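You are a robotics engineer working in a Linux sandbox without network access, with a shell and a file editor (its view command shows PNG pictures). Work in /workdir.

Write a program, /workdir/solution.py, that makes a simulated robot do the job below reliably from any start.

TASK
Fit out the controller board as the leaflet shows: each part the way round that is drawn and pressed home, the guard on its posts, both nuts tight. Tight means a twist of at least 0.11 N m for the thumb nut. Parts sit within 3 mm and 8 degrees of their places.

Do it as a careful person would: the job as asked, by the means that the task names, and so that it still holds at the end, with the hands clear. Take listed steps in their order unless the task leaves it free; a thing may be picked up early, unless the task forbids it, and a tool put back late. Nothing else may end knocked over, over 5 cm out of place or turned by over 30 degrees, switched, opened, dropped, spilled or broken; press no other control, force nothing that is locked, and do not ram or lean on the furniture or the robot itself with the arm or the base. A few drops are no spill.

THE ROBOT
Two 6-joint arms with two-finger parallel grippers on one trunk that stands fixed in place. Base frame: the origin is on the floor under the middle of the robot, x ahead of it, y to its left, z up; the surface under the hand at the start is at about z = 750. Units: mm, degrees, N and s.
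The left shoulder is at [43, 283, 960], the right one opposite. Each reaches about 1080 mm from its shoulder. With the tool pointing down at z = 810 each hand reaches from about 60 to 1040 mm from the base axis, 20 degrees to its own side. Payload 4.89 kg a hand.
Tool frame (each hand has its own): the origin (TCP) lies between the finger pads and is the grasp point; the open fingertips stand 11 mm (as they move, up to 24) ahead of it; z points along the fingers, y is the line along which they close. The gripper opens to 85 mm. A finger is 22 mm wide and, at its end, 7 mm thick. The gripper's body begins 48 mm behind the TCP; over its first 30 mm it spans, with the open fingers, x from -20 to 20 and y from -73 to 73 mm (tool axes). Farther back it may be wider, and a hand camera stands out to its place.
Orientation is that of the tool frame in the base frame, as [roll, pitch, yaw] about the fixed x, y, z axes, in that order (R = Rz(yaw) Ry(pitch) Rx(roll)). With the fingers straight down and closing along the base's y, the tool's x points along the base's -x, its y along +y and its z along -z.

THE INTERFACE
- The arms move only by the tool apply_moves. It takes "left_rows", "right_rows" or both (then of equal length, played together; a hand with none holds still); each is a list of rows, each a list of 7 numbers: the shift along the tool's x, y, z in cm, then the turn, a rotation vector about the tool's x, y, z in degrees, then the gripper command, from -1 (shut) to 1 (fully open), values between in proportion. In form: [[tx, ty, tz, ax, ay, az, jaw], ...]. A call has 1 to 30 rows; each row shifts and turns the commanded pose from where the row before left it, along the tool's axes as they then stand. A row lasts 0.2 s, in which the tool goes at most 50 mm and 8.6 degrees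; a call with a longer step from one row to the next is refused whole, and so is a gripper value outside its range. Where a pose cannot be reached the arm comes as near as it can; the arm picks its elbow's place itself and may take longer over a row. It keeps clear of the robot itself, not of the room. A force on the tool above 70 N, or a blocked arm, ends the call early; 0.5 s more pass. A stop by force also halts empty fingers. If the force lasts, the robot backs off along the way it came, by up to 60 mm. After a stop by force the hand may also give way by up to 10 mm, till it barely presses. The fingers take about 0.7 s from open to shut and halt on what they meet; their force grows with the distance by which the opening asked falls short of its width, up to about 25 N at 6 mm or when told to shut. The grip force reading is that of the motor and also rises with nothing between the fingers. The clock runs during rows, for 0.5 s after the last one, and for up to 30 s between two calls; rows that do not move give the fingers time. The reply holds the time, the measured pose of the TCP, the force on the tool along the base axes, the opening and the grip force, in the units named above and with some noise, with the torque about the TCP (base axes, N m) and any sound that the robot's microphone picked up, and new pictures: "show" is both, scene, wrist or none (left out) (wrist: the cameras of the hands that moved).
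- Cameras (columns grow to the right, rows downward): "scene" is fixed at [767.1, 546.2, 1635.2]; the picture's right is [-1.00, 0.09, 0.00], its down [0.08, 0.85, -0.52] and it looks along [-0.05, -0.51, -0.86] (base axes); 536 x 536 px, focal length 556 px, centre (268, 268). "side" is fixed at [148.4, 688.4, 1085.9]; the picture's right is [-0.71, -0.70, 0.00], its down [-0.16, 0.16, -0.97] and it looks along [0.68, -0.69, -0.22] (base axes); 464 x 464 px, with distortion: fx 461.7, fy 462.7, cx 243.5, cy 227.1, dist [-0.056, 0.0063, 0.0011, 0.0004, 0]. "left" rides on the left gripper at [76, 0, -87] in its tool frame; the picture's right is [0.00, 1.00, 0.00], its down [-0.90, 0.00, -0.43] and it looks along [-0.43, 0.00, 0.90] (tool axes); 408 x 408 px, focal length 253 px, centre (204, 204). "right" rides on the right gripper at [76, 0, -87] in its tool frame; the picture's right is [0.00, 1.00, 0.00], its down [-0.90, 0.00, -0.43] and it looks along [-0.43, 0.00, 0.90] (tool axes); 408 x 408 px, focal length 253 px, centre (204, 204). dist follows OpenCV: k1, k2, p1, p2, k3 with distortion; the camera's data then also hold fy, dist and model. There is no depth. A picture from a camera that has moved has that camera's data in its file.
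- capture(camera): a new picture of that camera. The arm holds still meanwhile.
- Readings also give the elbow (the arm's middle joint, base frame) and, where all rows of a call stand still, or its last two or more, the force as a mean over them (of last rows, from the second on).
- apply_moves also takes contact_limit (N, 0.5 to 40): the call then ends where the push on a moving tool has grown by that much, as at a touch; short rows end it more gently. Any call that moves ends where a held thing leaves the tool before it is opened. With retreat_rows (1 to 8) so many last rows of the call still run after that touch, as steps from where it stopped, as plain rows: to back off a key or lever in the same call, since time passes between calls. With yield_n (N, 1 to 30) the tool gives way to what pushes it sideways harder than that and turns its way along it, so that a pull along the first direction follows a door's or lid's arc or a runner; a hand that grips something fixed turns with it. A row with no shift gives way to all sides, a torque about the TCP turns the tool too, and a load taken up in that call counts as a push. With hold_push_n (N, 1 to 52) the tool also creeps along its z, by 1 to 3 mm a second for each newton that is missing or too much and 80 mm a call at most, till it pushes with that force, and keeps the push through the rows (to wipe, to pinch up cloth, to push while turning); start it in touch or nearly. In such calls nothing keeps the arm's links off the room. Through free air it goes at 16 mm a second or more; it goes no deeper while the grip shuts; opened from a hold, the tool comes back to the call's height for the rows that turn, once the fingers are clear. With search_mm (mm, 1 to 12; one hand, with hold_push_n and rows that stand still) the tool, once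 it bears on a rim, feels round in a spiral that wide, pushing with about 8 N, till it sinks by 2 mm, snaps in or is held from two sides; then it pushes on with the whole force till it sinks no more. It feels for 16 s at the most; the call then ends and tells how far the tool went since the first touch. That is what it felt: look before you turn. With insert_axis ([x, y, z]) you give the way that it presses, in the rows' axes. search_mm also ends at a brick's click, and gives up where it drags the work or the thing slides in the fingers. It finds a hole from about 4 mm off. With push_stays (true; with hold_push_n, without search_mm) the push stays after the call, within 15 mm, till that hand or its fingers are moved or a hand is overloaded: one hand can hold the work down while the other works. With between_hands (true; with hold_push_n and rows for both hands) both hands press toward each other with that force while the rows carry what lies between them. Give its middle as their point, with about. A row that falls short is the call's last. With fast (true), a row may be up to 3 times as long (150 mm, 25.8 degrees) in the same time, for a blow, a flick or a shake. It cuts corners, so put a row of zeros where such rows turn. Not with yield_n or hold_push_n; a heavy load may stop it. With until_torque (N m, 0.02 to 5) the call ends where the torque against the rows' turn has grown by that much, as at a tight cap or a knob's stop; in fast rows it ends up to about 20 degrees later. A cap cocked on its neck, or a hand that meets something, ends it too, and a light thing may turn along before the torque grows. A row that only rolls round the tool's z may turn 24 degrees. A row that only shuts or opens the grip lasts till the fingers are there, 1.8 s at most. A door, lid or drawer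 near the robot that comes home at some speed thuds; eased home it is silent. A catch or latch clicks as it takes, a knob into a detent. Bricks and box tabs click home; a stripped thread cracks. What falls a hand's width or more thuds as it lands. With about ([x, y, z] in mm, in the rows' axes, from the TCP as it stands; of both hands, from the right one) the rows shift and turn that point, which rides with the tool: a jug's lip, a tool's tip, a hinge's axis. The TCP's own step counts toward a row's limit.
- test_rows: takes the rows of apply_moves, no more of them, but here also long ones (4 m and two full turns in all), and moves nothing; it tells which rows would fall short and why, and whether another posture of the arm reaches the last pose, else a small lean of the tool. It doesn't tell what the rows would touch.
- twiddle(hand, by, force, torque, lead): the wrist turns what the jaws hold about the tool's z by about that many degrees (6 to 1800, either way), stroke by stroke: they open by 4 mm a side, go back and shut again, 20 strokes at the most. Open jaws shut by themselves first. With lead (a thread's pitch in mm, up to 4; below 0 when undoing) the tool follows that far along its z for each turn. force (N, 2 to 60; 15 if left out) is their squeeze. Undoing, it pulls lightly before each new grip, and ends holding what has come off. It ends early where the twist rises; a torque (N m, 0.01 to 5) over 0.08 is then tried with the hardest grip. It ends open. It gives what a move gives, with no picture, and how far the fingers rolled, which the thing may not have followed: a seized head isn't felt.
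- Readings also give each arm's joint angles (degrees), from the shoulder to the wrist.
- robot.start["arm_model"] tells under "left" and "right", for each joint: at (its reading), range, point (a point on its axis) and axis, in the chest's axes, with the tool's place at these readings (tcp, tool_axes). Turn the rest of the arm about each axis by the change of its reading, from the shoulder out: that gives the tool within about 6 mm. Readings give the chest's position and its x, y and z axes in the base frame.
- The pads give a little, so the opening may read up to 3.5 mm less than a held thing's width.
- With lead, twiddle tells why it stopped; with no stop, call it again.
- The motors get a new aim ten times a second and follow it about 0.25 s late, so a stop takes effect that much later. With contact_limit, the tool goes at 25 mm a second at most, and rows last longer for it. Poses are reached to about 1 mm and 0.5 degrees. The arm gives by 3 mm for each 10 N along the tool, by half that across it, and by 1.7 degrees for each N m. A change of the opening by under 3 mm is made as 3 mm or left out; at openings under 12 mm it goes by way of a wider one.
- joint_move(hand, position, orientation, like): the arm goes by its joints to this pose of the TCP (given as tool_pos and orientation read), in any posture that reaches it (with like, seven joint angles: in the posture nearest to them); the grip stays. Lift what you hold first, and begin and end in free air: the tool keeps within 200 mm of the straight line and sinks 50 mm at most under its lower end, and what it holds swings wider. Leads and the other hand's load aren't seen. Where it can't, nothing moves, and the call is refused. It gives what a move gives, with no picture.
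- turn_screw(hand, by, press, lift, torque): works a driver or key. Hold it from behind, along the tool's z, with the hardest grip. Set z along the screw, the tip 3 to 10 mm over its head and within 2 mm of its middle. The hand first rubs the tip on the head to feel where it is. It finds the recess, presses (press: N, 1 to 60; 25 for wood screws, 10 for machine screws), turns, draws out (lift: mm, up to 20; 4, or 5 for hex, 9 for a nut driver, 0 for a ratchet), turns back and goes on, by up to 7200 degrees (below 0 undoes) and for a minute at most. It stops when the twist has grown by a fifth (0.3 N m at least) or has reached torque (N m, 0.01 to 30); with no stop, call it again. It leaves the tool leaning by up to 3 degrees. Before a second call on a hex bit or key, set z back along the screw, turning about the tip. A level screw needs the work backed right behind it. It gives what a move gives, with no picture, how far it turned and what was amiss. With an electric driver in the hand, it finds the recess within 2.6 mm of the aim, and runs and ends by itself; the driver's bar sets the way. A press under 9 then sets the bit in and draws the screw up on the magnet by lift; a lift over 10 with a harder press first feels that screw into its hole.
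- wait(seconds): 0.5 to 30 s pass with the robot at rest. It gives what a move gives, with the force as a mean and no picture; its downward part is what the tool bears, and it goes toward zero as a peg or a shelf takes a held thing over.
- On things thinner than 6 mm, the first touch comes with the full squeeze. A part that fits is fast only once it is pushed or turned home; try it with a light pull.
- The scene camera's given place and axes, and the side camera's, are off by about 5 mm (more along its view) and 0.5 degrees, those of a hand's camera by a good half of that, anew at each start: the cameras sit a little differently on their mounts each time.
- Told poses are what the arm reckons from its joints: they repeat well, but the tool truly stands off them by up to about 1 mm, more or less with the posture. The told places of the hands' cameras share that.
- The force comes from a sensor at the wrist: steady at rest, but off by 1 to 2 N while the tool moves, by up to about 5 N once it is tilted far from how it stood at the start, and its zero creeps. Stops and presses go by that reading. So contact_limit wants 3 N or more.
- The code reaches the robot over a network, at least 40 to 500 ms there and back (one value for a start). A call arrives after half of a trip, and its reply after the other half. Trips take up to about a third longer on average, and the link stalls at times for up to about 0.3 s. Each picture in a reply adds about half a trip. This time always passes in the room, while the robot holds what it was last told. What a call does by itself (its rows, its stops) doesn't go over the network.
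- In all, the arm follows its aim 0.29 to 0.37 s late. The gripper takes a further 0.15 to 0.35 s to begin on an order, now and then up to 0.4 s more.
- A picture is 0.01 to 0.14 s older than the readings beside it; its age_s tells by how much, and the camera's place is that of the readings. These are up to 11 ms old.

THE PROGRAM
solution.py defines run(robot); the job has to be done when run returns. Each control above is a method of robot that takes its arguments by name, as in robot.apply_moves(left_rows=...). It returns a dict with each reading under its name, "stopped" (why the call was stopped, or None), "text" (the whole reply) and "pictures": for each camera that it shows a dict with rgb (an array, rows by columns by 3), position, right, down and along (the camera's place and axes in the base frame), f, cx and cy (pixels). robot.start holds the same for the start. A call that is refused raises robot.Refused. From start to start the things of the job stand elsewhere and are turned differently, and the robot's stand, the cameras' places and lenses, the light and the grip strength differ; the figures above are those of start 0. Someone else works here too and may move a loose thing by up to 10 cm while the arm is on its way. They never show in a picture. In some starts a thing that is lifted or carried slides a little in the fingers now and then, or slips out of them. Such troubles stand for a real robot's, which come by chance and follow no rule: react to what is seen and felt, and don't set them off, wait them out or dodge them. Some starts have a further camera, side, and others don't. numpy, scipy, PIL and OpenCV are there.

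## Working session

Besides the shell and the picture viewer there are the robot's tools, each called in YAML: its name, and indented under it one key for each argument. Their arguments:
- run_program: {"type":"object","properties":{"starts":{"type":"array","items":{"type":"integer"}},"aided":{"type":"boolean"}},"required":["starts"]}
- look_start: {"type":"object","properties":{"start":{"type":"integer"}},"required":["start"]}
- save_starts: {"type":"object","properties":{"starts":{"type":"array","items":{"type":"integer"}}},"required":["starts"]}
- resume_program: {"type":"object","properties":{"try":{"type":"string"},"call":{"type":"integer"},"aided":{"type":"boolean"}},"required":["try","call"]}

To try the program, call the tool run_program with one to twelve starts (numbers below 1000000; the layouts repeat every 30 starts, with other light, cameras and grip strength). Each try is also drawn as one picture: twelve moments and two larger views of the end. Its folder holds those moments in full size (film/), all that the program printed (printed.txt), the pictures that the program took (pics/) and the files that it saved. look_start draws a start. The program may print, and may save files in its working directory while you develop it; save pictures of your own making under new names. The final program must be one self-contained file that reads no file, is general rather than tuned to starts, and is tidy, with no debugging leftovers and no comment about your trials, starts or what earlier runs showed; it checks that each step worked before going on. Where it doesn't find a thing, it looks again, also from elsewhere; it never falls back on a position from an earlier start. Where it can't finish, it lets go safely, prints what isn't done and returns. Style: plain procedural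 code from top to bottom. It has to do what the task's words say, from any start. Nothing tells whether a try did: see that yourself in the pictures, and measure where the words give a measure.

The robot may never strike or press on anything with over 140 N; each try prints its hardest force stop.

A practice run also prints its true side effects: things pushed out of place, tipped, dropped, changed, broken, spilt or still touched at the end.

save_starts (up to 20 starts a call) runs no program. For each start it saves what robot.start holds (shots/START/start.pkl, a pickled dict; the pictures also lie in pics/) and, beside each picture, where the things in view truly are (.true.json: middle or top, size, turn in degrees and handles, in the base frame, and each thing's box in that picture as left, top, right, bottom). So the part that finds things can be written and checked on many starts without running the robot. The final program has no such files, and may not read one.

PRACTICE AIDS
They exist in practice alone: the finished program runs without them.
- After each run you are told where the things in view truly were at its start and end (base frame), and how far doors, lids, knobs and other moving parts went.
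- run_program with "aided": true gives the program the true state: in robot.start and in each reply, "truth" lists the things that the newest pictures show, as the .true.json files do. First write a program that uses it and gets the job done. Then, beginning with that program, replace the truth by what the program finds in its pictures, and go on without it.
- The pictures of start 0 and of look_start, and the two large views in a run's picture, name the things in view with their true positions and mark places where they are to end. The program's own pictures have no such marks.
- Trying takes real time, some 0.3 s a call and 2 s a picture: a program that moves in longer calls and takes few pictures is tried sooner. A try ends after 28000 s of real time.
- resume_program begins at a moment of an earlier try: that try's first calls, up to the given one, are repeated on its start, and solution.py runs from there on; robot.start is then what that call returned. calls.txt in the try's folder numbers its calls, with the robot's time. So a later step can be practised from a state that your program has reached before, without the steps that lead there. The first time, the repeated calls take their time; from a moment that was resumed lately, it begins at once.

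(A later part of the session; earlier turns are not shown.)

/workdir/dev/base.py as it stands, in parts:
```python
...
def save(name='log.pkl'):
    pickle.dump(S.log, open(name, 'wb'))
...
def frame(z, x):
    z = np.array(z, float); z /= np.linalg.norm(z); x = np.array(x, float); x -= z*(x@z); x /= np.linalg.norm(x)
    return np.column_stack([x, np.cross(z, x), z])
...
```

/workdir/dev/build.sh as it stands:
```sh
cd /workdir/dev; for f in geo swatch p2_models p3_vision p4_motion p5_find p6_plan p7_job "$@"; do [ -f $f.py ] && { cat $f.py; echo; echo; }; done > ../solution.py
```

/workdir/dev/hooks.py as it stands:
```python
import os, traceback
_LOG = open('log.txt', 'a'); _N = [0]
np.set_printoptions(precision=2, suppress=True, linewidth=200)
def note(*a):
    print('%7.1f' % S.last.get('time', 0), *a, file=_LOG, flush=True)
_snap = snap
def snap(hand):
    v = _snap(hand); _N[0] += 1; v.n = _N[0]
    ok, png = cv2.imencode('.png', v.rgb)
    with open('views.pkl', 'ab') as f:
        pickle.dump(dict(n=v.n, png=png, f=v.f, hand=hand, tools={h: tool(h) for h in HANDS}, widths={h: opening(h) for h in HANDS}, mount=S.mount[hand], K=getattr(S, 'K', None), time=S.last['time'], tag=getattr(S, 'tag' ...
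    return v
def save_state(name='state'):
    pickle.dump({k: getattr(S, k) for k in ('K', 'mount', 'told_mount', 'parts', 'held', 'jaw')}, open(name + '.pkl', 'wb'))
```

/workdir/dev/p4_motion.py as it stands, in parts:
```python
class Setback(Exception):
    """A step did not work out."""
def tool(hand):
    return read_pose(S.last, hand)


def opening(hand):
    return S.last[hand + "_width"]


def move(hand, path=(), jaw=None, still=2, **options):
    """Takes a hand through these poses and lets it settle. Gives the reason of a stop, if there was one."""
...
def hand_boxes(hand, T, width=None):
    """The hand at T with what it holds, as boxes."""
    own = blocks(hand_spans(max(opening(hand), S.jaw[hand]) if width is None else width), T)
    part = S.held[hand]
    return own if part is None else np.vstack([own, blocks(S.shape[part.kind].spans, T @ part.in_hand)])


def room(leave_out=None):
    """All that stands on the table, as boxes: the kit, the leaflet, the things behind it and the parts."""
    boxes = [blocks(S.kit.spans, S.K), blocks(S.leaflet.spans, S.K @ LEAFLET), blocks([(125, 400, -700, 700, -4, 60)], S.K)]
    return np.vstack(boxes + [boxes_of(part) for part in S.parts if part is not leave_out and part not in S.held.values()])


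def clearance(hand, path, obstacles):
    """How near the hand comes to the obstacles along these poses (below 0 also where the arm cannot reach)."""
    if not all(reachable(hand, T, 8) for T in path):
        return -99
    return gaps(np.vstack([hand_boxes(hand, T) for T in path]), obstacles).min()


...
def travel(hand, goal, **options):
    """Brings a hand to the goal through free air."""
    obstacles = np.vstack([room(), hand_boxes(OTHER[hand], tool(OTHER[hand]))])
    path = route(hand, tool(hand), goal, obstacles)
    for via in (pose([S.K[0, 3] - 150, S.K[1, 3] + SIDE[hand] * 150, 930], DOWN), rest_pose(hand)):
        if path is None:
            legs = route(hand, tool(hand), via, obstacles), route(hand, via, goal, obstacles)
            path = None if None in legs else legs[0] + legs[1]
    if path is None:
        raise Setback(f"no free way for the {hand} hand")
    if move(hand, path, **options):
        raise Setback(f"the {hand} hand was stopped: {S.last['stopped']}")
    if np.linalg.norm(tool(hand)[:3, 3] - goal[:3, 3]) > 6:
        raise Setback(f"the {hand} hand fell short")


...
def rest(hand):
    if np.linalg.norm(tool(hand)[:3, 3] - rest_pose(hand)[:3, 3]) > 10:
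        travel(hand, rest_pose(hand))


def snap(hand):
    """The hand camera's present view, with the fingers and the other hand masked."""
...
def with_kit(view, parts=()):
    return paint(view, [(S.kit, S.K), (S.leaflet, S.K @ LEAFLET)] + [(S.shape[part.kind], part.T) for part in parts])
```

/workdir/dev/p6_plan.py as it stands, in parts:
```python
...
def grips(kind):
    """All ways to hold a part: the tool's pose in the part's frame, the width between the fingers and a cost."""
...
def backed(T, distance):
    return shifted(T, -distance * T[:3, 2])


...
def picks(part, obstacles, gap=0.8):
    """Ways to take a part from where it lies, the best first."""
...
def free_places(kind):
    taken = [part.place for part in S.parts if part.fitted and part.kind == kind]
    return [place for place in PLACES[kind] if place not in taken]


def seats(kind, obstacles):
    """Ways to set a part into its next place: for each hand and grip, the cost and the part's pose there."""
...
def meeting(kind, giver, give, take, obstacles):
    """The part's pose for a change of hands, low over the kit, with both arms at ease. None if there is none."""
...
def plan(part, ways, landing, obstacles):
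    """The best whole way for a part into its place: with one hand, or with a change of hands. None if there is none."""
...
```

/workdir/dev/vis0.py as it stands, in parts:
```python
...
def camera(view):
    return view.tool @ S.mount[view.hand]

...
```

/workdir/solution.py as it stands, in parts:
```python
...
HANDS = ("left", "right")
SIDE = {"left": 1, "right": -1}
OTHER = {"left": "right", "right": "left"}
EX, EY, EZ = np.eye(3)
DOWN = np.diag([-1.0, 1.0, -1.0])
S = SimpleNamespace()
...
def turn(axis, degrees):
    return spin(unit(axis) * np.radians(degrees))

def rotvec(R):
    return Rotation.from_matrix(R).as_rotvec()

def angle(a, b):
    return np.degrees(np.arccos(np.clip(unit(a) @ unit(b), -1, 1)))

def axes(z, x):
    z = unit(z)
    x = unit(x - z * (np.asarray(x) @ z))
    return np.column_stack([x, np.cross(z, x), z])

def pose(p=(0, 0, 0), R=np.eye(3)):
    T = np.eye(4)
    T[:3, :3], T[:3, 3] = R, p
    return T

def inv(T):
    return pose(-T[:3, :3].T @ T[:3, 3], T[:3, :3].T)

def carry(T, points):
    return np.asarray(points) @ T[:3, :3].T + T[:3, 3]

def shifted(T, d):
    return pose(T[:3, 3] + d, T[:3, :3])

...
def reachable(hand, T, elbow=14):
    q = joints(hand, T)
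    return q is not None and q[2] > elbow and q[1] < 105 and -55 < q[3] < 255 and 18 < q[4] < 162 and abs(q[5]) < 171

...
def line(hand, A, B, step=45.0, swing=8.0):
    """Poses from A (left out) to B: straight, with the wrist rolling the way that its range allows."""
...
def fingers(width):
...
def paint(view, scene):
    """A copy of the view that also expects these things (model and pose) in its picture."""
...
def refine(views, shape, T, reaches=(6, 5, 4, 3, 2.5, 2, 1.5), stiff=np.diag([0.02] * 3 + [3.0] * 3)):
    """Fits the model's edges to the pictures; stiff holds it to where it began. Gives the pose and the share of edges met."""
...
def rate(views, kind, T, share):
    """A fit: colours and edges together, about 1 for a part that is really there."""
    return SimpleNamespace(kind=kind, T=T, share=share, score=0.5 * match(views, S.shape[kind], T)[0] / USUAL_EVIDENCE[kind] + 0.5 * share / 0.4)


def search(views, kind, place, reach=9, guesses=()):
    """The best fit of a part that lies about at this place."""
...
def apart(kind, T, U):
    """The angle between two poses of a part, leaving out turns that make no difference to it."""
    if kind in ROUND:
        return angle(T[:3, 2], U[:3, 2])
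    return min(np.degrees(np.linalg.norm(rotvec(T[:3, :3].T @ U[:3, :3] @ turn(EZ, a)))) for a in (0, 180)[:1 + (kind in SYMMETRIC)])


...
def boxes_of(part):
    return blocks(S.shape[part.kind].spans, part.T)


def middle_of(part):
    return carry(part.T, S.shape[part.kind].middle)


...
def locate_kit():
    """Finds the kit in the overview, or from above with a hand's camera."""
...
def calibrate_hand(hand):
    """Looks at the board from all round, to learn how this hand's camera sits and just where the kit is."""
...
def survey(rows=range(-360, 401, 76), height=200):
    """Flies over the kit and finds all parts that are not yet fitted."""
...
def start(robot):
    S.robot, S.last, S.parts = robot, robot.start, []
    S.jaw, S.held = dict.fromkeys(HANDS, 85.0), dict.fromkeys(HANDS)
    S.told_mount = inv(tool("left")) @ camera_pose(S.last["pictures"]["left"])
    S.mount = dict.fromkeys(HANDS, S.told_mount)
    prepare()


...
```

```bash
cd /workdir; cat dev/mont.py dev/sv.py dev/cmp.py dev/det.py; ls shots/0 shots/0/pics; python -c "
import json,glob
f=glob.glob('shots/0/pics/*scene*.true.json')[0]
d=json.load(open(f))
for t in (d if isinstance(d,list) else d.get('things',d)): print(json.dumps(t)[:400])
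"
```

```text
import sys,pickle,glob
import numpy as np
from PIL import Image
def mont(ims,cols,out,scale=1):
    ims=[Image.fromarray(np.ascontiguousarray(i)) if not isinstance(i,Image.Image) else i for i in ims]
    ims=[i.resize((int(i.width*scale),int(i.height*scale)),Image.BICUBIC) for i in ims]
    w=max(i.width for i in ims);h=max(i.height for i in ims)
    W=Image.new('RGB',(w*cols,h*((len(ims)+cols-1)//cols)))
    for k,i in enumerate(ims): W.paste(i,(w*(k%cols),h*(k//cols)))
    W.save(out)
exec(open('dev/lib.py').read())
def overlay(v,parts,s=1):
    im=cv2.resize(v.rgb,None,fx=s,fy=s,interpolation=cv2.INTER_CUBIC);im=(255*(im/255.)**.75).astype('u1')
    for p in parts:
        if depth_of(v,middle_of(p))<20: continue
        e=outline(v,S.shape[p.kind],p.T)
        for u,w in (project(v,carry(p.T,e.points))+.5)*s: im[min(int(w),len(im)-1),min(int(u),len(im)-1)]=(255,0,255)
        u,w=project(v,middle_of(p))*s;cv2.putText(im,'%s %.2f'%(p.kind[:5],getattr(p,'score',0)),(int(u)-20,int(w)-16*int(s)),0,.4,(255,255,0))
    return im
if __name__=='__main__':
    run=sys.argv[1];load_state(run)
    V=[view_of(r) for r in records(run) if r['tag']=='survey']
    mont([overlay(v,S.parts)[:300] for v in V],4,'pics/a.png')
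exec(open('dev/lib.py').read())
def truth(s): return json.load(open(f'shots/{s%30}/pics/000_scene.true.json'))['things']
def compare(s,parts):
    T=truth(s);bad=[];errs=[]
    for t in T:
        c=[p for p in parts if p.kind==NAME[t['name']]]
        p=min(c,key=lambda p:np.linalg.norm(middle_of(p)-t['centre'])) if c else None
        if p is None: bad.append((t['name'],'missing'));continue
        e=np.linalg.norm(middle_of(p)-t['centre']);dt=angle(p.T[:3,2],EZ)-t['tilt']
        if e>2.2 or abs(dt)>6: bad.append((p.kind,t['centre'],t['tilt'],round(e,1),round(dt),round(p.score,2)))
        else: errs.append((round(p.score,2),p.kind))
    print(s,'lowest',[(float(a),b) for a,b in sorted(errs)[:3]],'BAD',[tuple(float(x) if isinstance(x,np.floating) else x for x in b) for b in bad])
if __name__=='__main__':
  for d in sorted(glob.glob(f'runs/{sys.argv[1]}_*')):
    s=int(d.split('start')[1]);load_state(d[5:]);compare(s,S.parts)
exec(open('dev/lib.py').read());exec(open('dev/cmp.py').read().split('\n',1)[1].split("if __name__")[0])
for run in sys.argv[1:]:
    run=run.replace('runs/','');load_state(run);s=int(run.split('start')[1]);t0=time.time()
    V=[with_kit(view_of(r)) for r in records(run) if r['tag']=='survey']
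    S.parts=detect(V,ORDER)
    for p in S.parts: p.fitted=False
    compare(s,S.parts);pickle.dump({k: getattr(S, k) for k in ('K', 'mount', 'told_mount', 'parts', 'held', 'jaw')}, open(f'runs/{run}/state.pkl', 'wb'))
    print(round(time.time()-t0),flush=True)
shots/0:
pics
start.pkl

shots/0/pics:
000_left.json
000_left.png
000_left.true.json
000_right.json
000_right.png
000_right.true.json
000_scene.json
000_scene.png
000_scene.true.json
000_side.json
000_side.png
000_side.true.json
{"name": "driver guard", "centre": [815.0, -175.0, 768.0], "size": [166.0, 30.0, 4.0], "yaw": 0.0, "tilt": 0, "foot_top_z": [766.0, 770.0], "box": [165, 171, 249, 189]}
{"name": "processor module", "centre": [714.0, 240.0, 761.0], "size": [45.0, 19.0, 14.0], "yaw": -64.0, "tilt": 0, "foot_top_z": [754.0, 768.0], "box": [266, 361, 290, 390]}
{"name": "display module", "centre": [700.0, 300.0, 760.0], "size": [28.0, 28.0, 15.0], "yaw": 61.0, "tilt": 33, "foot_top_z": [745.0, 776.0], "box": [282, 399, 301, 424]}
{"name": "driver module", "centre": [717.0, -29.0, 761.0], "size": [16.0, 21.0, 23.0], "yaw": 35.0, "tilt": 103, "foot_top_z": [751.0, 772.0], "box": [254, 231, 270, 245]}
{"name": "driver module", "centre": [751.0, 324.0, 761.0], "size": [16.0, 21.0, 23.0], "yaw": 137.0, "tilt": 103, "foot_top_z": [751.0, 772.0], "box": [250, 419, 268, 439]}
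{"name": "driver module", "centre": [829.0, 372.0, 764.0], "size": [16.0, 21.0, 23.0], "yaw": 24.0, "tilt": 103, "foot_top_z": [751.0, 777.0], "box": [202, 456, 219, 473]}
{"name": "terminal plug", "centre": [885.0, 370.0, 760.0], "size": [20.0, 12.0, 23.0], "yaw": -6.0, "tilt": 90, "foot_top_z": [754.0, 766.0], "box": [166, 459, 181, 476]}
{"name": "terminal plug", "centre": [711.0, 345.0, 760.0], "size": [20.0, 12.0, 23.0], "yaw": -155.0, "tilt": 90, "foot_top_z": [754.0, 766.0], "box": [280, 432, 297, 451]}
{"name": "terminal plug", "centre": [767.0, 371.0, 760.0], "size": [20.0, 12.0, 23.0], "yaw": -121.0, "tilt": 90, "foot_top_z": [754.0, 766.0], "box": [243, 453, 262, 472]}
{"name": "red fuse", "centre": [886.0, -125.0, 757.0], "size": [6.0, 19.0, 19.0], "yaw": 28.0, "tilt": 90, "foot_top_z": [754.0, 759.0], "box": [166, 201, 178, 211]}
{"name": "blue fuse", "centre": [794.0, -126.0, 757.0], "size": [6.0, 19.0, 19.0], "yaw": 20.0, "tilt": 90, "foot_top_z": [754.0, 759.0], "box": [214, 197, 226, 207]}
{"name": "relay", "centre": [864.0, -45.0, 762.0], "size": [23.0, 16.0, 35.0], "yaw": -127.0, "tilt": 90, "foot_top_z": [754.0, 769.0], "box": [174, 229, 194, 247]}
{"name": "relay", "centre": [888.0, -229.0, 760.0], "size": [23.0, 16.0, 35.0], "yaw": 86.0, "tilt": 91, "foot_top_z": [750.0, 770.0], "box": [162, 159, 180, 171]}
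{"name": "speed knob", "centre": [835.0, -130.0, 762.0], "size": [20.0, 20.0, 16.0], "yaw": 116.0, "tilt": 0, "foot_top_z": [754.0, 770.0], "box": [193, 194, 204, 207]}
{"name": "thumb nut", "centre": [809.0, 244.0, 760.0], "size": [20.0, 20.0, 12.0], "yaw": -47.0, "tilt": 0, "foot_top_z": [754.0, 766.0], "box": [214, 376, 226, 389]}
{"name": "thumb nut", "centre": [723.0, 156.0, 760.0], "size": [20.0, 20.0, 12.0], "yaw": -15.0, "tilt": 0, "foot_top_z": [754.0, 766.0], "box": [262, 323, 274, 335]}
```

look_start:
  start: 0

```text
time: 0.0
left_tool_pos: [565.6, 221.8, 1080.9]
left_orientation: [-180.0, 0.0, 180.0]
left_wrist_force: [0.0, 0.0, 0.0]
left_moment: [0.0, 0.0, 0.0]
left_width: 85.2
left_gripper_force: 0.0
left_joint angles: [7.1, 5.3, 0.0, 93.6, 98.8, 90.0, 7.1]
left_elbow: [98.0, 407.9, 1383.1]
right_tool_pos: [679.2, -311.4, 1077.2]
right_orientation: [-180.0, 0.0, -180.0]
right_wrist_force: [0.0, 0.0, 0.0]
right_moment: [0.0, 0.0, 0.0]
right_width: 85.2
right_gripper_force: 0.1
right_joint angles: [-2.3, 17.1, 0.0, 79.8, 96.9, 90.0, -2.3]
right_elbow: [185.1, -418.1, 1365.9]
chest position: [0.1, -0.2, 960.0]
chest axes: [[1.0, -0.0002, 0.0], [0.0002, 1.0, 0.0], [0.0, 0.0, 1.0]]
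pictures: runs/009_start0/pics/000_scene.png, runs/009_start0/pics/000_right.png, runs/009_start0/pics/000_left.png, runs/009_start0/pics/000_side.png
```

```bash
cd /workdir; export OMP_NUM_THREADS=1; python dev/sv.py 008_start0; python -c "
from PIL import Image
a=Image.open('runs/009_start0/pics/000_scene.png'); print(a.size); a.resize((a.width*2,a.height*2)).save('pics/b.png')"
```

```text
(536, 536)
```

View /workdir/pics/a.png

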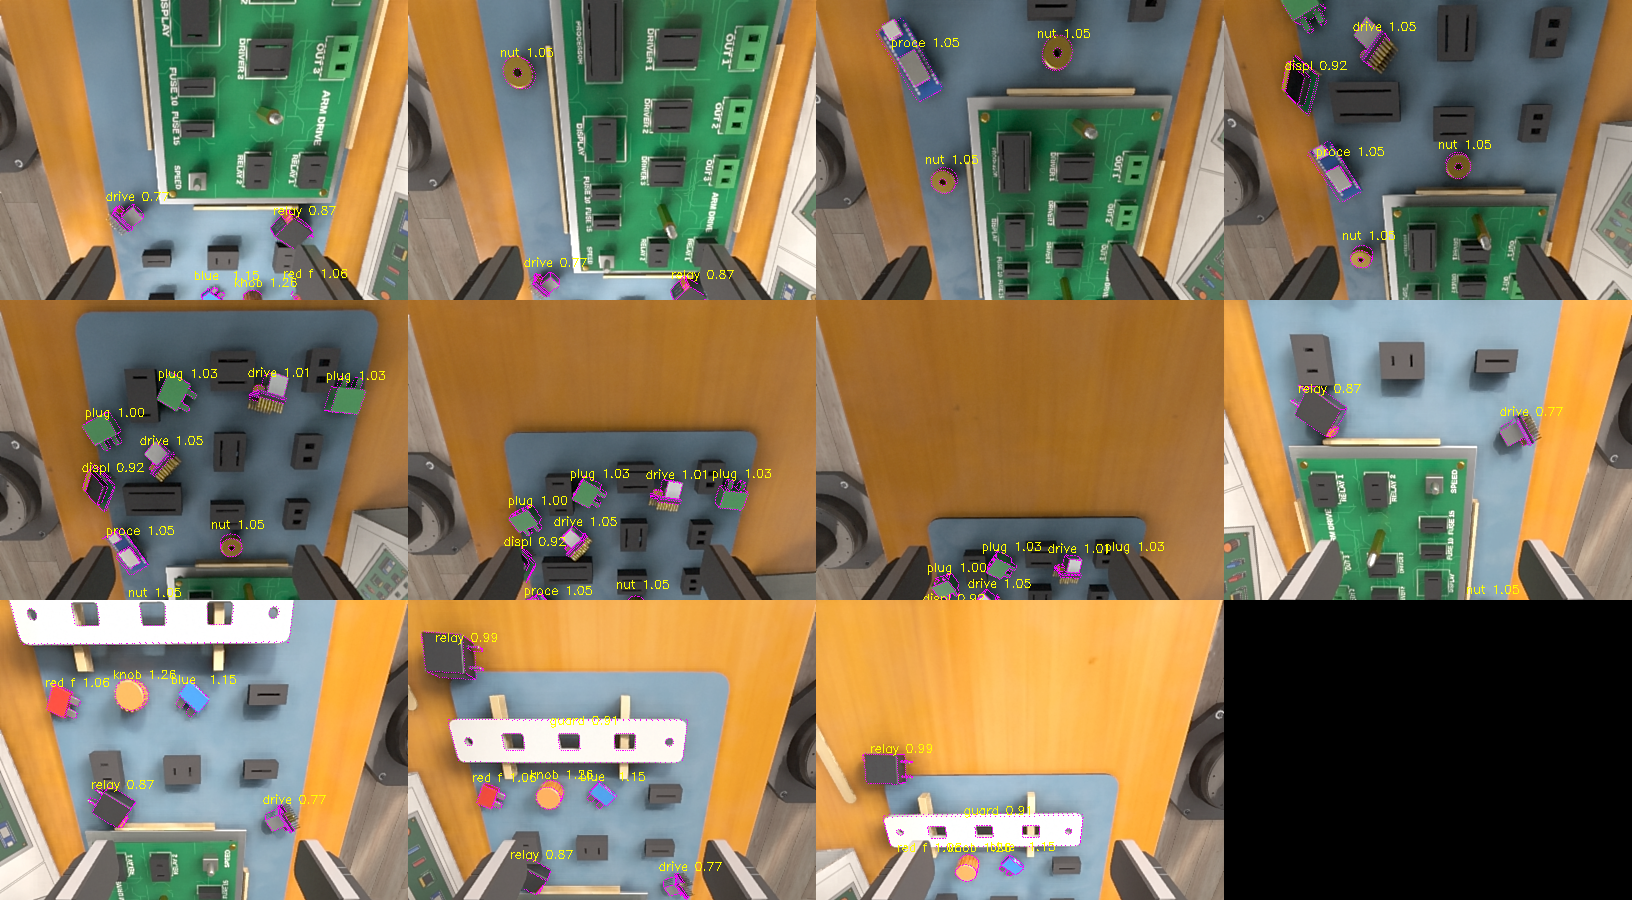

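View /workdir/pics/b.png

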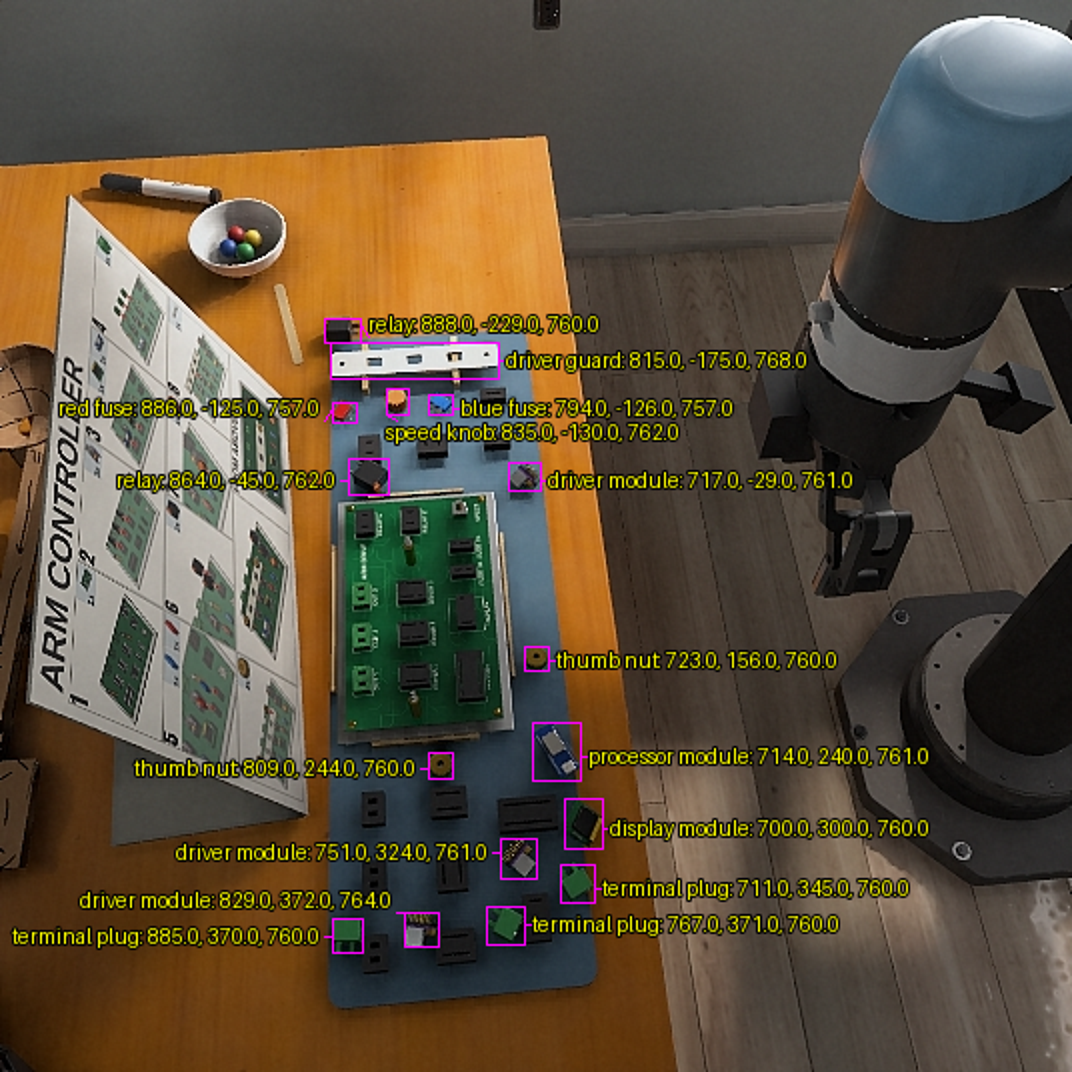

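```bash
cd /workdir; python - <<'E'
import re
p='dev/p4_motion.py'; s=open(p).read()
s=s.replace("""    return np.vstack(boxes + [boxes_of(part) for part in S.parts if part is not leave_out and part not in S.held.values()])
""","""    return np.vstack(boxes + [boxes_of(part) for part in lying(leave_out)])


def lying(leave_out=None):
    return [part for part in S.parts if not any(part is other for other in (leave_out, *S.held.values()))]


def around(hand, leave_out=None):
    \"\"\"All that this hand has to keep clear of.\"\"\"
    return np.vstack([room(leave_out), hand_boxes(OTHER[hand], tool(OTHER[hand]))])
""")
s=s.replace("obstacles = np.vstack([room(), hand_boxes(OTHER[hand], tool(OTHER[hand]))])","obstacles = around(hand)")
open(p,'w').write(s)
E
cat > dev/p7_job.py <<'E'
def creep(hand, goal, step=1.5, limit=5, **options):
    """Goes straight to the goal by short steps; says whether it met something on the way."""
    return bool(move(hand, line(hand, tool(hand), goal, step, 2), contact_limit=limit, **options))


def set_jaw(hand, width, **options):
    move(hand, jaw=width, still=1, **options)


def views_round(hand, G, part):
    """Close views of a part from three sides, with the tool turned as at the pose G."""
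    views, obstacles = [], around(hand)
    if opening(hand) < 80:
        set_jaw(hand, 85)
    for x, y in ((-55, 45), (-55, -45), (10, 0)):
        poses = (G @ pose([x * f, y * f, -back]) for back in range(15, 130, 12) for f in (1, 0.6))
        T = next((T for T in poses if reachable(hand, T, 14) and clearance(hand, [T], obstacles) > 8), None)
        if T is not None:
            travel(hand, T, show="wrist")
            views.append(with_kit(snap(hand), lying(part)))
    if len(views) < 2:
        raise Setback(f"no close view of the {part.kind}")
    return views


def inspect(part, hand, G):
    """Measures from close by how a loose part lies."""
    S.tag = "inspect " + part.kind
    rest(OTHER[hand])
    views = views_round(hand, G, part)
    fit = search(views, part.kind, middle_of(part), guesses=[part.T])
    note("inspect", part.kind, hand, middle_of(fit), "moved", middle_of(fit) - middle_of(part), round(apart(part.kind, fit.T, part.T), 1), "tilt", round(angle(fit.T[:3, 2], EZ), 1), "low", round((carry(fit.T, S.shape[part.kind].hull)[:, 2]).min() - S.K[2, 3], 2), "score", round(fit.score, 2), round(fit.share, 2))
    remember(views, fit)
    if fit.score < 0.5:
        raise Setback(f"the {part.kind} is not where it was")
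    part.T = fit.T


def stiffness(frame, shifts, turns):
    """What holds a fit to its start, from how far (mm, degrees) it may be off along and about the axes of a frame."""
    R = np.kron(np.eye(2), frame[:3, :3])
    return R @ np.diag(np.r_[shifts, np.radians(turns)] ** -2.0) @ R.T


def glance(hand, part, T):
    """The part's fit in this hand's present view, near the pose T."""
    view = with_kit(snap(hand), lying(part))
    ray = pose(R=axes(carry(T, S.shape[part.kind].middle) - view.camera[:3, 3], view.camera[:3, 0]))
    fit = rate([view], part.kind, *refine([view], S.shape[part.kind], T, (4, 3, 2.5, 2, 1.5), stiffness(ray, (2, 2, 0.1), (0.2, 0.2, 0.4))))
    note("glance", part.kind, (middle_of(fit) - carry(T, S.shape[part.kind].middle)) @ tool(hand)[:3, :3], round(apart(part.kind, fit.T, T), 1), "score", round(fit.score, 2), round(fit.share, 2))
    remember([view], fit)
    return fit


def fit_in_hand(hand):
    """Looks at how the held part sits between the fingers."""
    part, G = S.held[hand], tool(hand)
    view = with_kit(snap(hand), lying())
    ray = pose(R=axes(carry(G @ part.in_hand, S.shape[part.kind].middle) - view.camera[:3, 3], G[:3, 1]))
    fit = rate([view], part.kind, *refine([view], S.shape[part.kind], G @ part.in_hand, (5, 4, 3, 2.5, 2, 1.5), stiffness(ray, (2, 2, 0.15), (1, 0.2, 0.2))))
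    new = inv(G) @ fit.T
    note("in hand", part.kind, carry(new, S.shape[part.kind].middle) - carry(part.in_hand, S.shape[part.kind].middle), np.degrees(rotvec(new[:3, :3] @ part.in_hand[:3, :3].T)), "score", round(fit.score, 2), round(fit.share, 2), "width", opening(hand))
    remember([view], fit)
    part.in_hand = new
    return view


def grasp(hand, part, T, way):
    """From just behind the grip: closes in on the part at T and shuts the fingers on it."""
    g = grips(part.kind)
    grip, width = g.poses[way.grip], g.widths[way.grip]
    set_jaw(hand, way.opening)
    travel(hand, backed(T @ grip, 25), show="wrist")
    fit = glance(hand, part, T)
    if fit.score < 0.3:
        raise Setback(f"the {part.kind} is not where it was")
    goal = fit.T @ grip
    move(hand, line(hand, tool(hand), backed(goal, 22)), still=0)
    met = creep(hand, goal)
    note("closed in", met, (inv(goal) @ tool(hand))[:3, 3], S.last[hand + "_wrist_force"], opening(hand))
    if met:
        if (inv(tool(hand)) @ goal)[2, 3] > 2:
            move(hand, line(hand, tool(hand), backed(goal, 25)))
            raise Setback(f"the fingers did not get round the {part.kind}")
        move(hand, [backed(tool(hand), 0.6)])
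    set_jaw(hand, 0)
    move(hand)
    note("shut", opening(hand), width, S.last[hand + "_gripper_force"], S.last[hand + "_wrist_force"], S.last["text"][-200:] if "sound" in S.last["text"] else "")
    if not -3.5 < opening(hand) - width < 2:
        set_jaw(hand, way.opening)
        move(hand, line(hand, tool(hand), backed(goal, 25)))
        raise Setback(f"the {part.kind} was missed")
    part.in_hand = inv(grip)
    part.in_hand[[0, 2], 3] += (inv(tool(hand)) @ goal)[[0, 2], 3]
    part.grip = way.grip
    S.held[hand] = part


def pick(part, way):
    S.tag = "pick " + part.kind
    grasp(way.hand, part, way.T, way)
    stop = move(way.hand, line(way.hand, tool(way.hand), shifted(tool(way.hand), 22 * EZ), 4), show="wrist")
    note("lifted", stop, S.last[way.hand + "_wrist_force"], opening(way.hand))
    fit_in_hand(way.hand)


def hand_over(part, giver, take):
    S.tag = "handover " + part.kind
    g, taker = grips(part.kind), OTHER[giver]
    T = meeting(part.kind, giver, part.grip, take, room())
    travel(giver, T @ inv(part.in_hand))
    T = tool(giver) @ part.in_hand
    views = views_round(taker, T @ g.poses[take], part)
    fit = rate(views, part.kind, *refine(views, S.shape[part.kind], T))
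    note("taker sees", middle_of(fit) - carry(T, S.shape[part.kind].middle), np.degrees(rotvec(fit.T[:3, :3] @ T[:3, :3].T)), "score", round(fit.score, 2), round(fit.share, 2))
    remember(views, fit)
    width = g.widths[part.grip]
    grasp(taker, part, fit.T, SimpleNamespace(grip=take, opening=g.widths[take] + 10))
    set_jaw(giver, width + 8)
    S.held[giver] = None
    move(giver, line(giver, tool(giver), backed(tool(giver), 45), 8))
    note("given", opening(taker), S.last[taker + "_wrist_force"])
    fit_in_hand(taker)
    rest(giver)


def board_in(view):
    """The board's pose as this view has it."""
    view = paint(view, [(S.shape[part.kind], tool(hand) @ part.in_hand) for hand, part in S.held.items() if part is not None])
    K, share = refine([view], S.board, S.K, (5, 4, 3, 2.5, 2, 1.5), stiffness(S.K, (2, 2, 0.5), (0.02, 0.02, 0.2)))
    note("board", K[:3, 3] - S.K[:3, 3], np.degrees(rotvec(K[:3, :3] @ S.K[:3, :3].T)), round(share, 2))
    return K


def seat(part, hand):
    S.tag = "seat " + part.kind
    kind, place = part.kind, free_places(part.kind)[0]
    local = inv(S.K) @ seats(kind, room())[hand, part.grip][1]
    lead = LEAD[kind]
    travel(hand, shifted(S.K @ local, (lead + 8) * EZ) @ inv(part.in_hand), show="wrist")
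    K = board_in(fit_in_hand(hand))
    goal = shifted(K @ local @ inv(part.in_hand), S.K[:3, :3] @ S.error)
    move(hand, line(hand, tool(hand), shifted(goal, (lead + 2) * EZ), 3, 2), still=3, show="wrist")
    K = board_in(fit_in_hand(hand))
    f0 = np.array(S.last[hand + "_wrist_force"])
    for k in range(40):
        stop = move(hand, [shifted(goal, (tool(hand)[2, 3] - goal[2, 3] - 1 - max(0, S.last[hand + "_wrist_force"][2] - f0[2]) * 0.3) * EZ)], still=2)
        f = np.array(S.last[hand + "_wrist_force"]) - f0
        note("   down", tool(hand)[:3, 3] - goal[:3, 3], f, opening(hand), stop, sounds())
        if f[2] > 28 or tool(hand)[2, 3] - goal[2, 3] < -4:
            break
    fit_in_hand(hand)
    if kind == "nut":
        S.last = S.robot.twiddle(hand=hand, by=1800, force=20, torque=0.16, lead=0.8)
        note(S.last["text"])
    set_jaw(hand, grips(kind).widths[part.grip] + 8)
    S.held[hand] = None
    part.T, part.place, part.fitted = S.K @ local, place, True
    move(hand, line(hand, tool(hand), backed(tool(hand), 30), 8), show="wrist")
    glance(hand, part, K @ local)
    note("truth", truth_near(middle_of(part)), "wanted", middle_of(part))


def best_plan(part):
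    obstacles = room(part)
    return plan(part, picks(part, obstacles), seats(part.kind, obstacles), obstacles)


def fit_part(part):
    way = best_plan(part)
    hand = "left" if part.T[1, 3] > 0 else "right"
    G = pose(middle_of(part) + 20 * EZ, turn(EZ, -90 * SIDE[hand]) @ DOWN)
    for _ in range(3):
        if way is not None:
            hand, G = way.pick.hand, way.pick.T @ grips(part.kind).poses[way.pick.grip]
        inspect(part, hand, G)
        way = best_plan(part)
        if way is None:
            raise Setback("no plan")
        if way.pick.hand == hand and np.linalg.norm(rotvec(G[:3, :3].T @ (way.pick.T @ grips(part.kind).poses[way.pick.grip])[:3, :3])) < 0.7:
            break
    g = grips(part.kind)
    note("plan", part.kind, way.pick.hand, round(way.cost, 1), [(g.widths[i], g.poses[i][:3, 2].round(2), (g.poses[i][:3, 3] + 24 * g.poses[i][:3, 2]).round(1)) for i in (way.pick.grip, way.take) if i is not None])
    pick(part, way.pick)
    hand = way.pick.hand
    if way.take is not None:
        hand_over(part, hand, way.take)
        hand = OTHER[hand]
    seat(part, hand)
E
cat >> dev/p2_models.py <<'E'
LEAD = {"driver": 6, "display": 6, "processor": 6, "plug": 7, "red fuse": 7, "blue fuse": 7, "relay": 8, "knob": 11, "guard": 12, "nut": 8}
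E
cat >> dev/hooks.py <<'E'
def remember(views, fit):
    with open('fits.pkl', 'ab') as f:
        pickle.dump(dict(ns=[v.n for v in views], kind=fit.kind, T=fit.T, score=fit.score, share=fit.share, tag=getattr(S, 'tag', ''), time=S.last['time'], parts=[(p.kind, p.T) for p in lying()]), f)
def sounds():
    return ' | '.join(l for l in S.last['text'].split('\n') if any(w in l.lower() for w in ('sound', 'click', 'thud', 'heard')))
def truth_near(p):
    T = S.last.get('truth') or []
    T = T.get('things', []) if isinstance(T, dict) else T
    T = [t for t in T if 'centre' in t]
    if not T: return None
    t = min(T, key=lambda t: np.linalg.norm(np.array(t['centre']) - p))
    return t['name'], t['centre'], t.get('yaw'), t.get('tilt')
E
cat > dev/r_test.py <<'E'
def run(robot):
    try:
        start(robot); S.error=np.zeros(3)
        locate_kit()
        S.tag='cal'
        for hand in HANDS[::-1]:
            rest(OTHER[hand]); calibrate_hand(hand); note(hand,S.K[:3,3],np.degrees(rotvec(S.K[:3,:3])),(inv(S.told_mount)@S.mount[hand])[:3,3])
        S.tag='survey'; survey(); note('surveyed')
        for p in S.parts: note(p.kind,middle_of(p),round(p.score,2),round(p.share,2))
        save_state()
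        for kind in ["driver","display","processor","plug","red fuse","relay","knob","guard","nut"]:
            C=[p for p in S.parts if p.kind==kind and not p.fitted]
            C=[(best_plan(p),p) for p in C]
            if not C: continue
            part=min(C,key=lambda c:c[0].cost if c[0] else 99)[1]
            note('=====',kind)
            try: fit_part(part)
            except Setback as e:
                note('SETBACK',e)
                if any(p is not None for p in S.held.values()): break
    except Exception: note(traceback.format_exc()); print(traceback.format_exc()[-300:])
E
bash dev/build.sh hooks r_test; python -c "import ast;ast.parse(open('solution.py').read())"
```

```text
(no output)
```

run_program:
  starts: [0,5]
  aided: true

```text
start 0: the program ran to its end; ended at 766 s after 279 calls; force stops 0; side effects: none; picture: runs/010_start0/film.png
truly, at the start (base frame, mm): driver guard middle [815.0, -175.0, 768.0], turned 0.0 degrees; processor module middle [714.0, 240.0, 761.0], turned -64.0 degrees; display module middle [700.0, 300.0, 760.0], turned 61.0 degrees; driver module middle [717.0, -29.0, 761.0], turned 35.0 degrees; driver module middle [751.0, 324.0, 761.0], turned 137.0 degrees; driver module middle [829.0, 372.0, 764.0], turned 24.0 degrees; terminal plug middle [885.0, 370.0, 760.0], turned -6.0 degrees; terminal plug middle [711.0, 345.0, 760.0], turned -155.0 degrees; terminal plug middle [767.0, 371.0, 760.0], turned -121.0 degrees; red fuse middle [886.0, -125.0, 757.0], turned 28.0 degrees; blue fuse middle [794.0, -126.0, 757.0], turned 20.0 degrees; relay middle [864.0, -45.0, 762.0], turned -127.0 degrees; relay middle [888.0, -229.0, 760.0], turned 86.0 degrees; speed knob middle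 [835.0, -130.0, 762.0], turned 116.0 degrees; thumb nut middle [809.0, 244.0, 760.0], turned -47.0 degrees; thumb nut middle [723.0, 156.0, 760.0], turned -15.0 degrees
truly, at the end (base frame, mm): driver guard middle [825.0, 130.0, 800.0], turned 90.0 degrees; processor module middle [714.0, 242.0, 761.0], turned -64.0 degrees; display module middle [802.0, 110.0, 777.0], turned -90.0 degrees; driver module middle [826.0, 170.0, 782.0], turned -90.0 degrees; driver module middle [751.0, 326.0, 761.0], turned 137.0 degrees; driver module middle [829.0, 373.0, 761.0], turned 75.0 degrees; terminal plug middle [883.0, 371.0, 760.0], turned -6.0 degrees; terminal plug middle [865.0, 168.0, 787.0], turned -89.0 degrees; terminal plug middle [767.0, 373.0, 760.0], turned -121.0 degrees; red fuse middle [887.0, -123.0, 757.0], turned 25.0 degrees; blue fuse middle [795.0, -124.0, 757.0], turned 19.0 degrees; relay middle [864.0, -43.0, 762.0], turned -127.0 degrees; relay middle [879.0, 61.0, 775.0], turned 15.0 degrees; speed knob middle [780.0, 10.0, 784.0], turned 132.0 degrees; thumb nut middle [809.0, 246.0, 760.0], turned -47.0 degrees; thumb nut middle [826.0, 202.0, 811.0], turned 157.0 degrees

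start 5: the program ran to its end; ended at 176 s after 45 calls; force stops 0; side effects: ct driver is still touched; picture: runs/010_start5/film.png
truly, at the start (base frame, mm): driver guard middle [665.0, -225.0, 768.0], turned 0.0 degrees; processor module middle [592.0, 240.0, 766.0], turned 0.0 degrees; display module middle [754.0, 318.0, 759.0], turned 152.0 degrees; driver module middle [680.0, 307.0, 761.0], turned -179.0 degrees; driver module middle [650.0, 371.0, 761.0], turned 135.0 degrees; driver module middle [697.0, 378.0, 760.0], turned 148.0 degrees; terminal plug middle [684.0, 259.0, 760.0], turned 96.0 degrees; terminal plug middle [709.0, 194.0, 760.0], turned -124.0 degrees; terminal plug middle [642.0, 306.0, 760.0], turned -68.0 degrees; red fuse middle [575.0, 114.0, 757.0], turned -11.0 degrees; blue fuse middle [666.0, -184.0, 757.0], turned -5.0 degrees; relay middle [547.0, -159.0, 761.0], turned -60.0 degrees; relay middle [602.0, -270.0, 762.0], turned 127.0 degrees; speed knob middle [552.0, 165.0, 762.0], turned -176.0 degrees; thumb nut middle [546.0, 329.0, 759.0], turned 23.0 degrees; thumb nut middle [555.0, -21.0, 760.0], turned -56.0 degrees
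truly, at the end (base frame, mm): driver guard middle [665.0, -225.0, 768.0], turned 0.0 degrees; processor module middle [592.0, 240.0, 766.0], turned 0.0 degrees; display module middle [754.0, 318.0, 759.0], turned 152.0 degrees; driver module middle [636.0, 210.0, 809.0], turned 59.0 degrees; driver module middle [650.0, 371.0, 761.0], turned 135.0 degrees; driver module middle [697.0, 378.0, 760.0], turned 148.0 degrees; terminal plug middle [684.0, 259.0, 760.0], turned 96.0 degrees; terminal plug middle [709.0, 194.0, 760.0], turned -124.0 degrees; terminal plug middle [642.0, 306.0, 760.0], turned -68.0 degrees; red fuse middle [575.0, 114.0, 757.0], turned -23.0 degrees; blue fuse middle [666.0, -184.0, 757.0], turned -11.0 degrees; relay middle [547.0, -159.0, 761.0], turned -60.0 degrees; relay middle [602.0, -270.0, 762.0], turned 127.0 degrees; speed knob middle [552.0, 165.0, 762.0], turned -176.0 degrees; thumb nut middle [546.0, 329.0, 759.0], turned 23.0 degrees; thumb nut middle [555.0, -21.0, 760.0], turned -56.0 degrees
```

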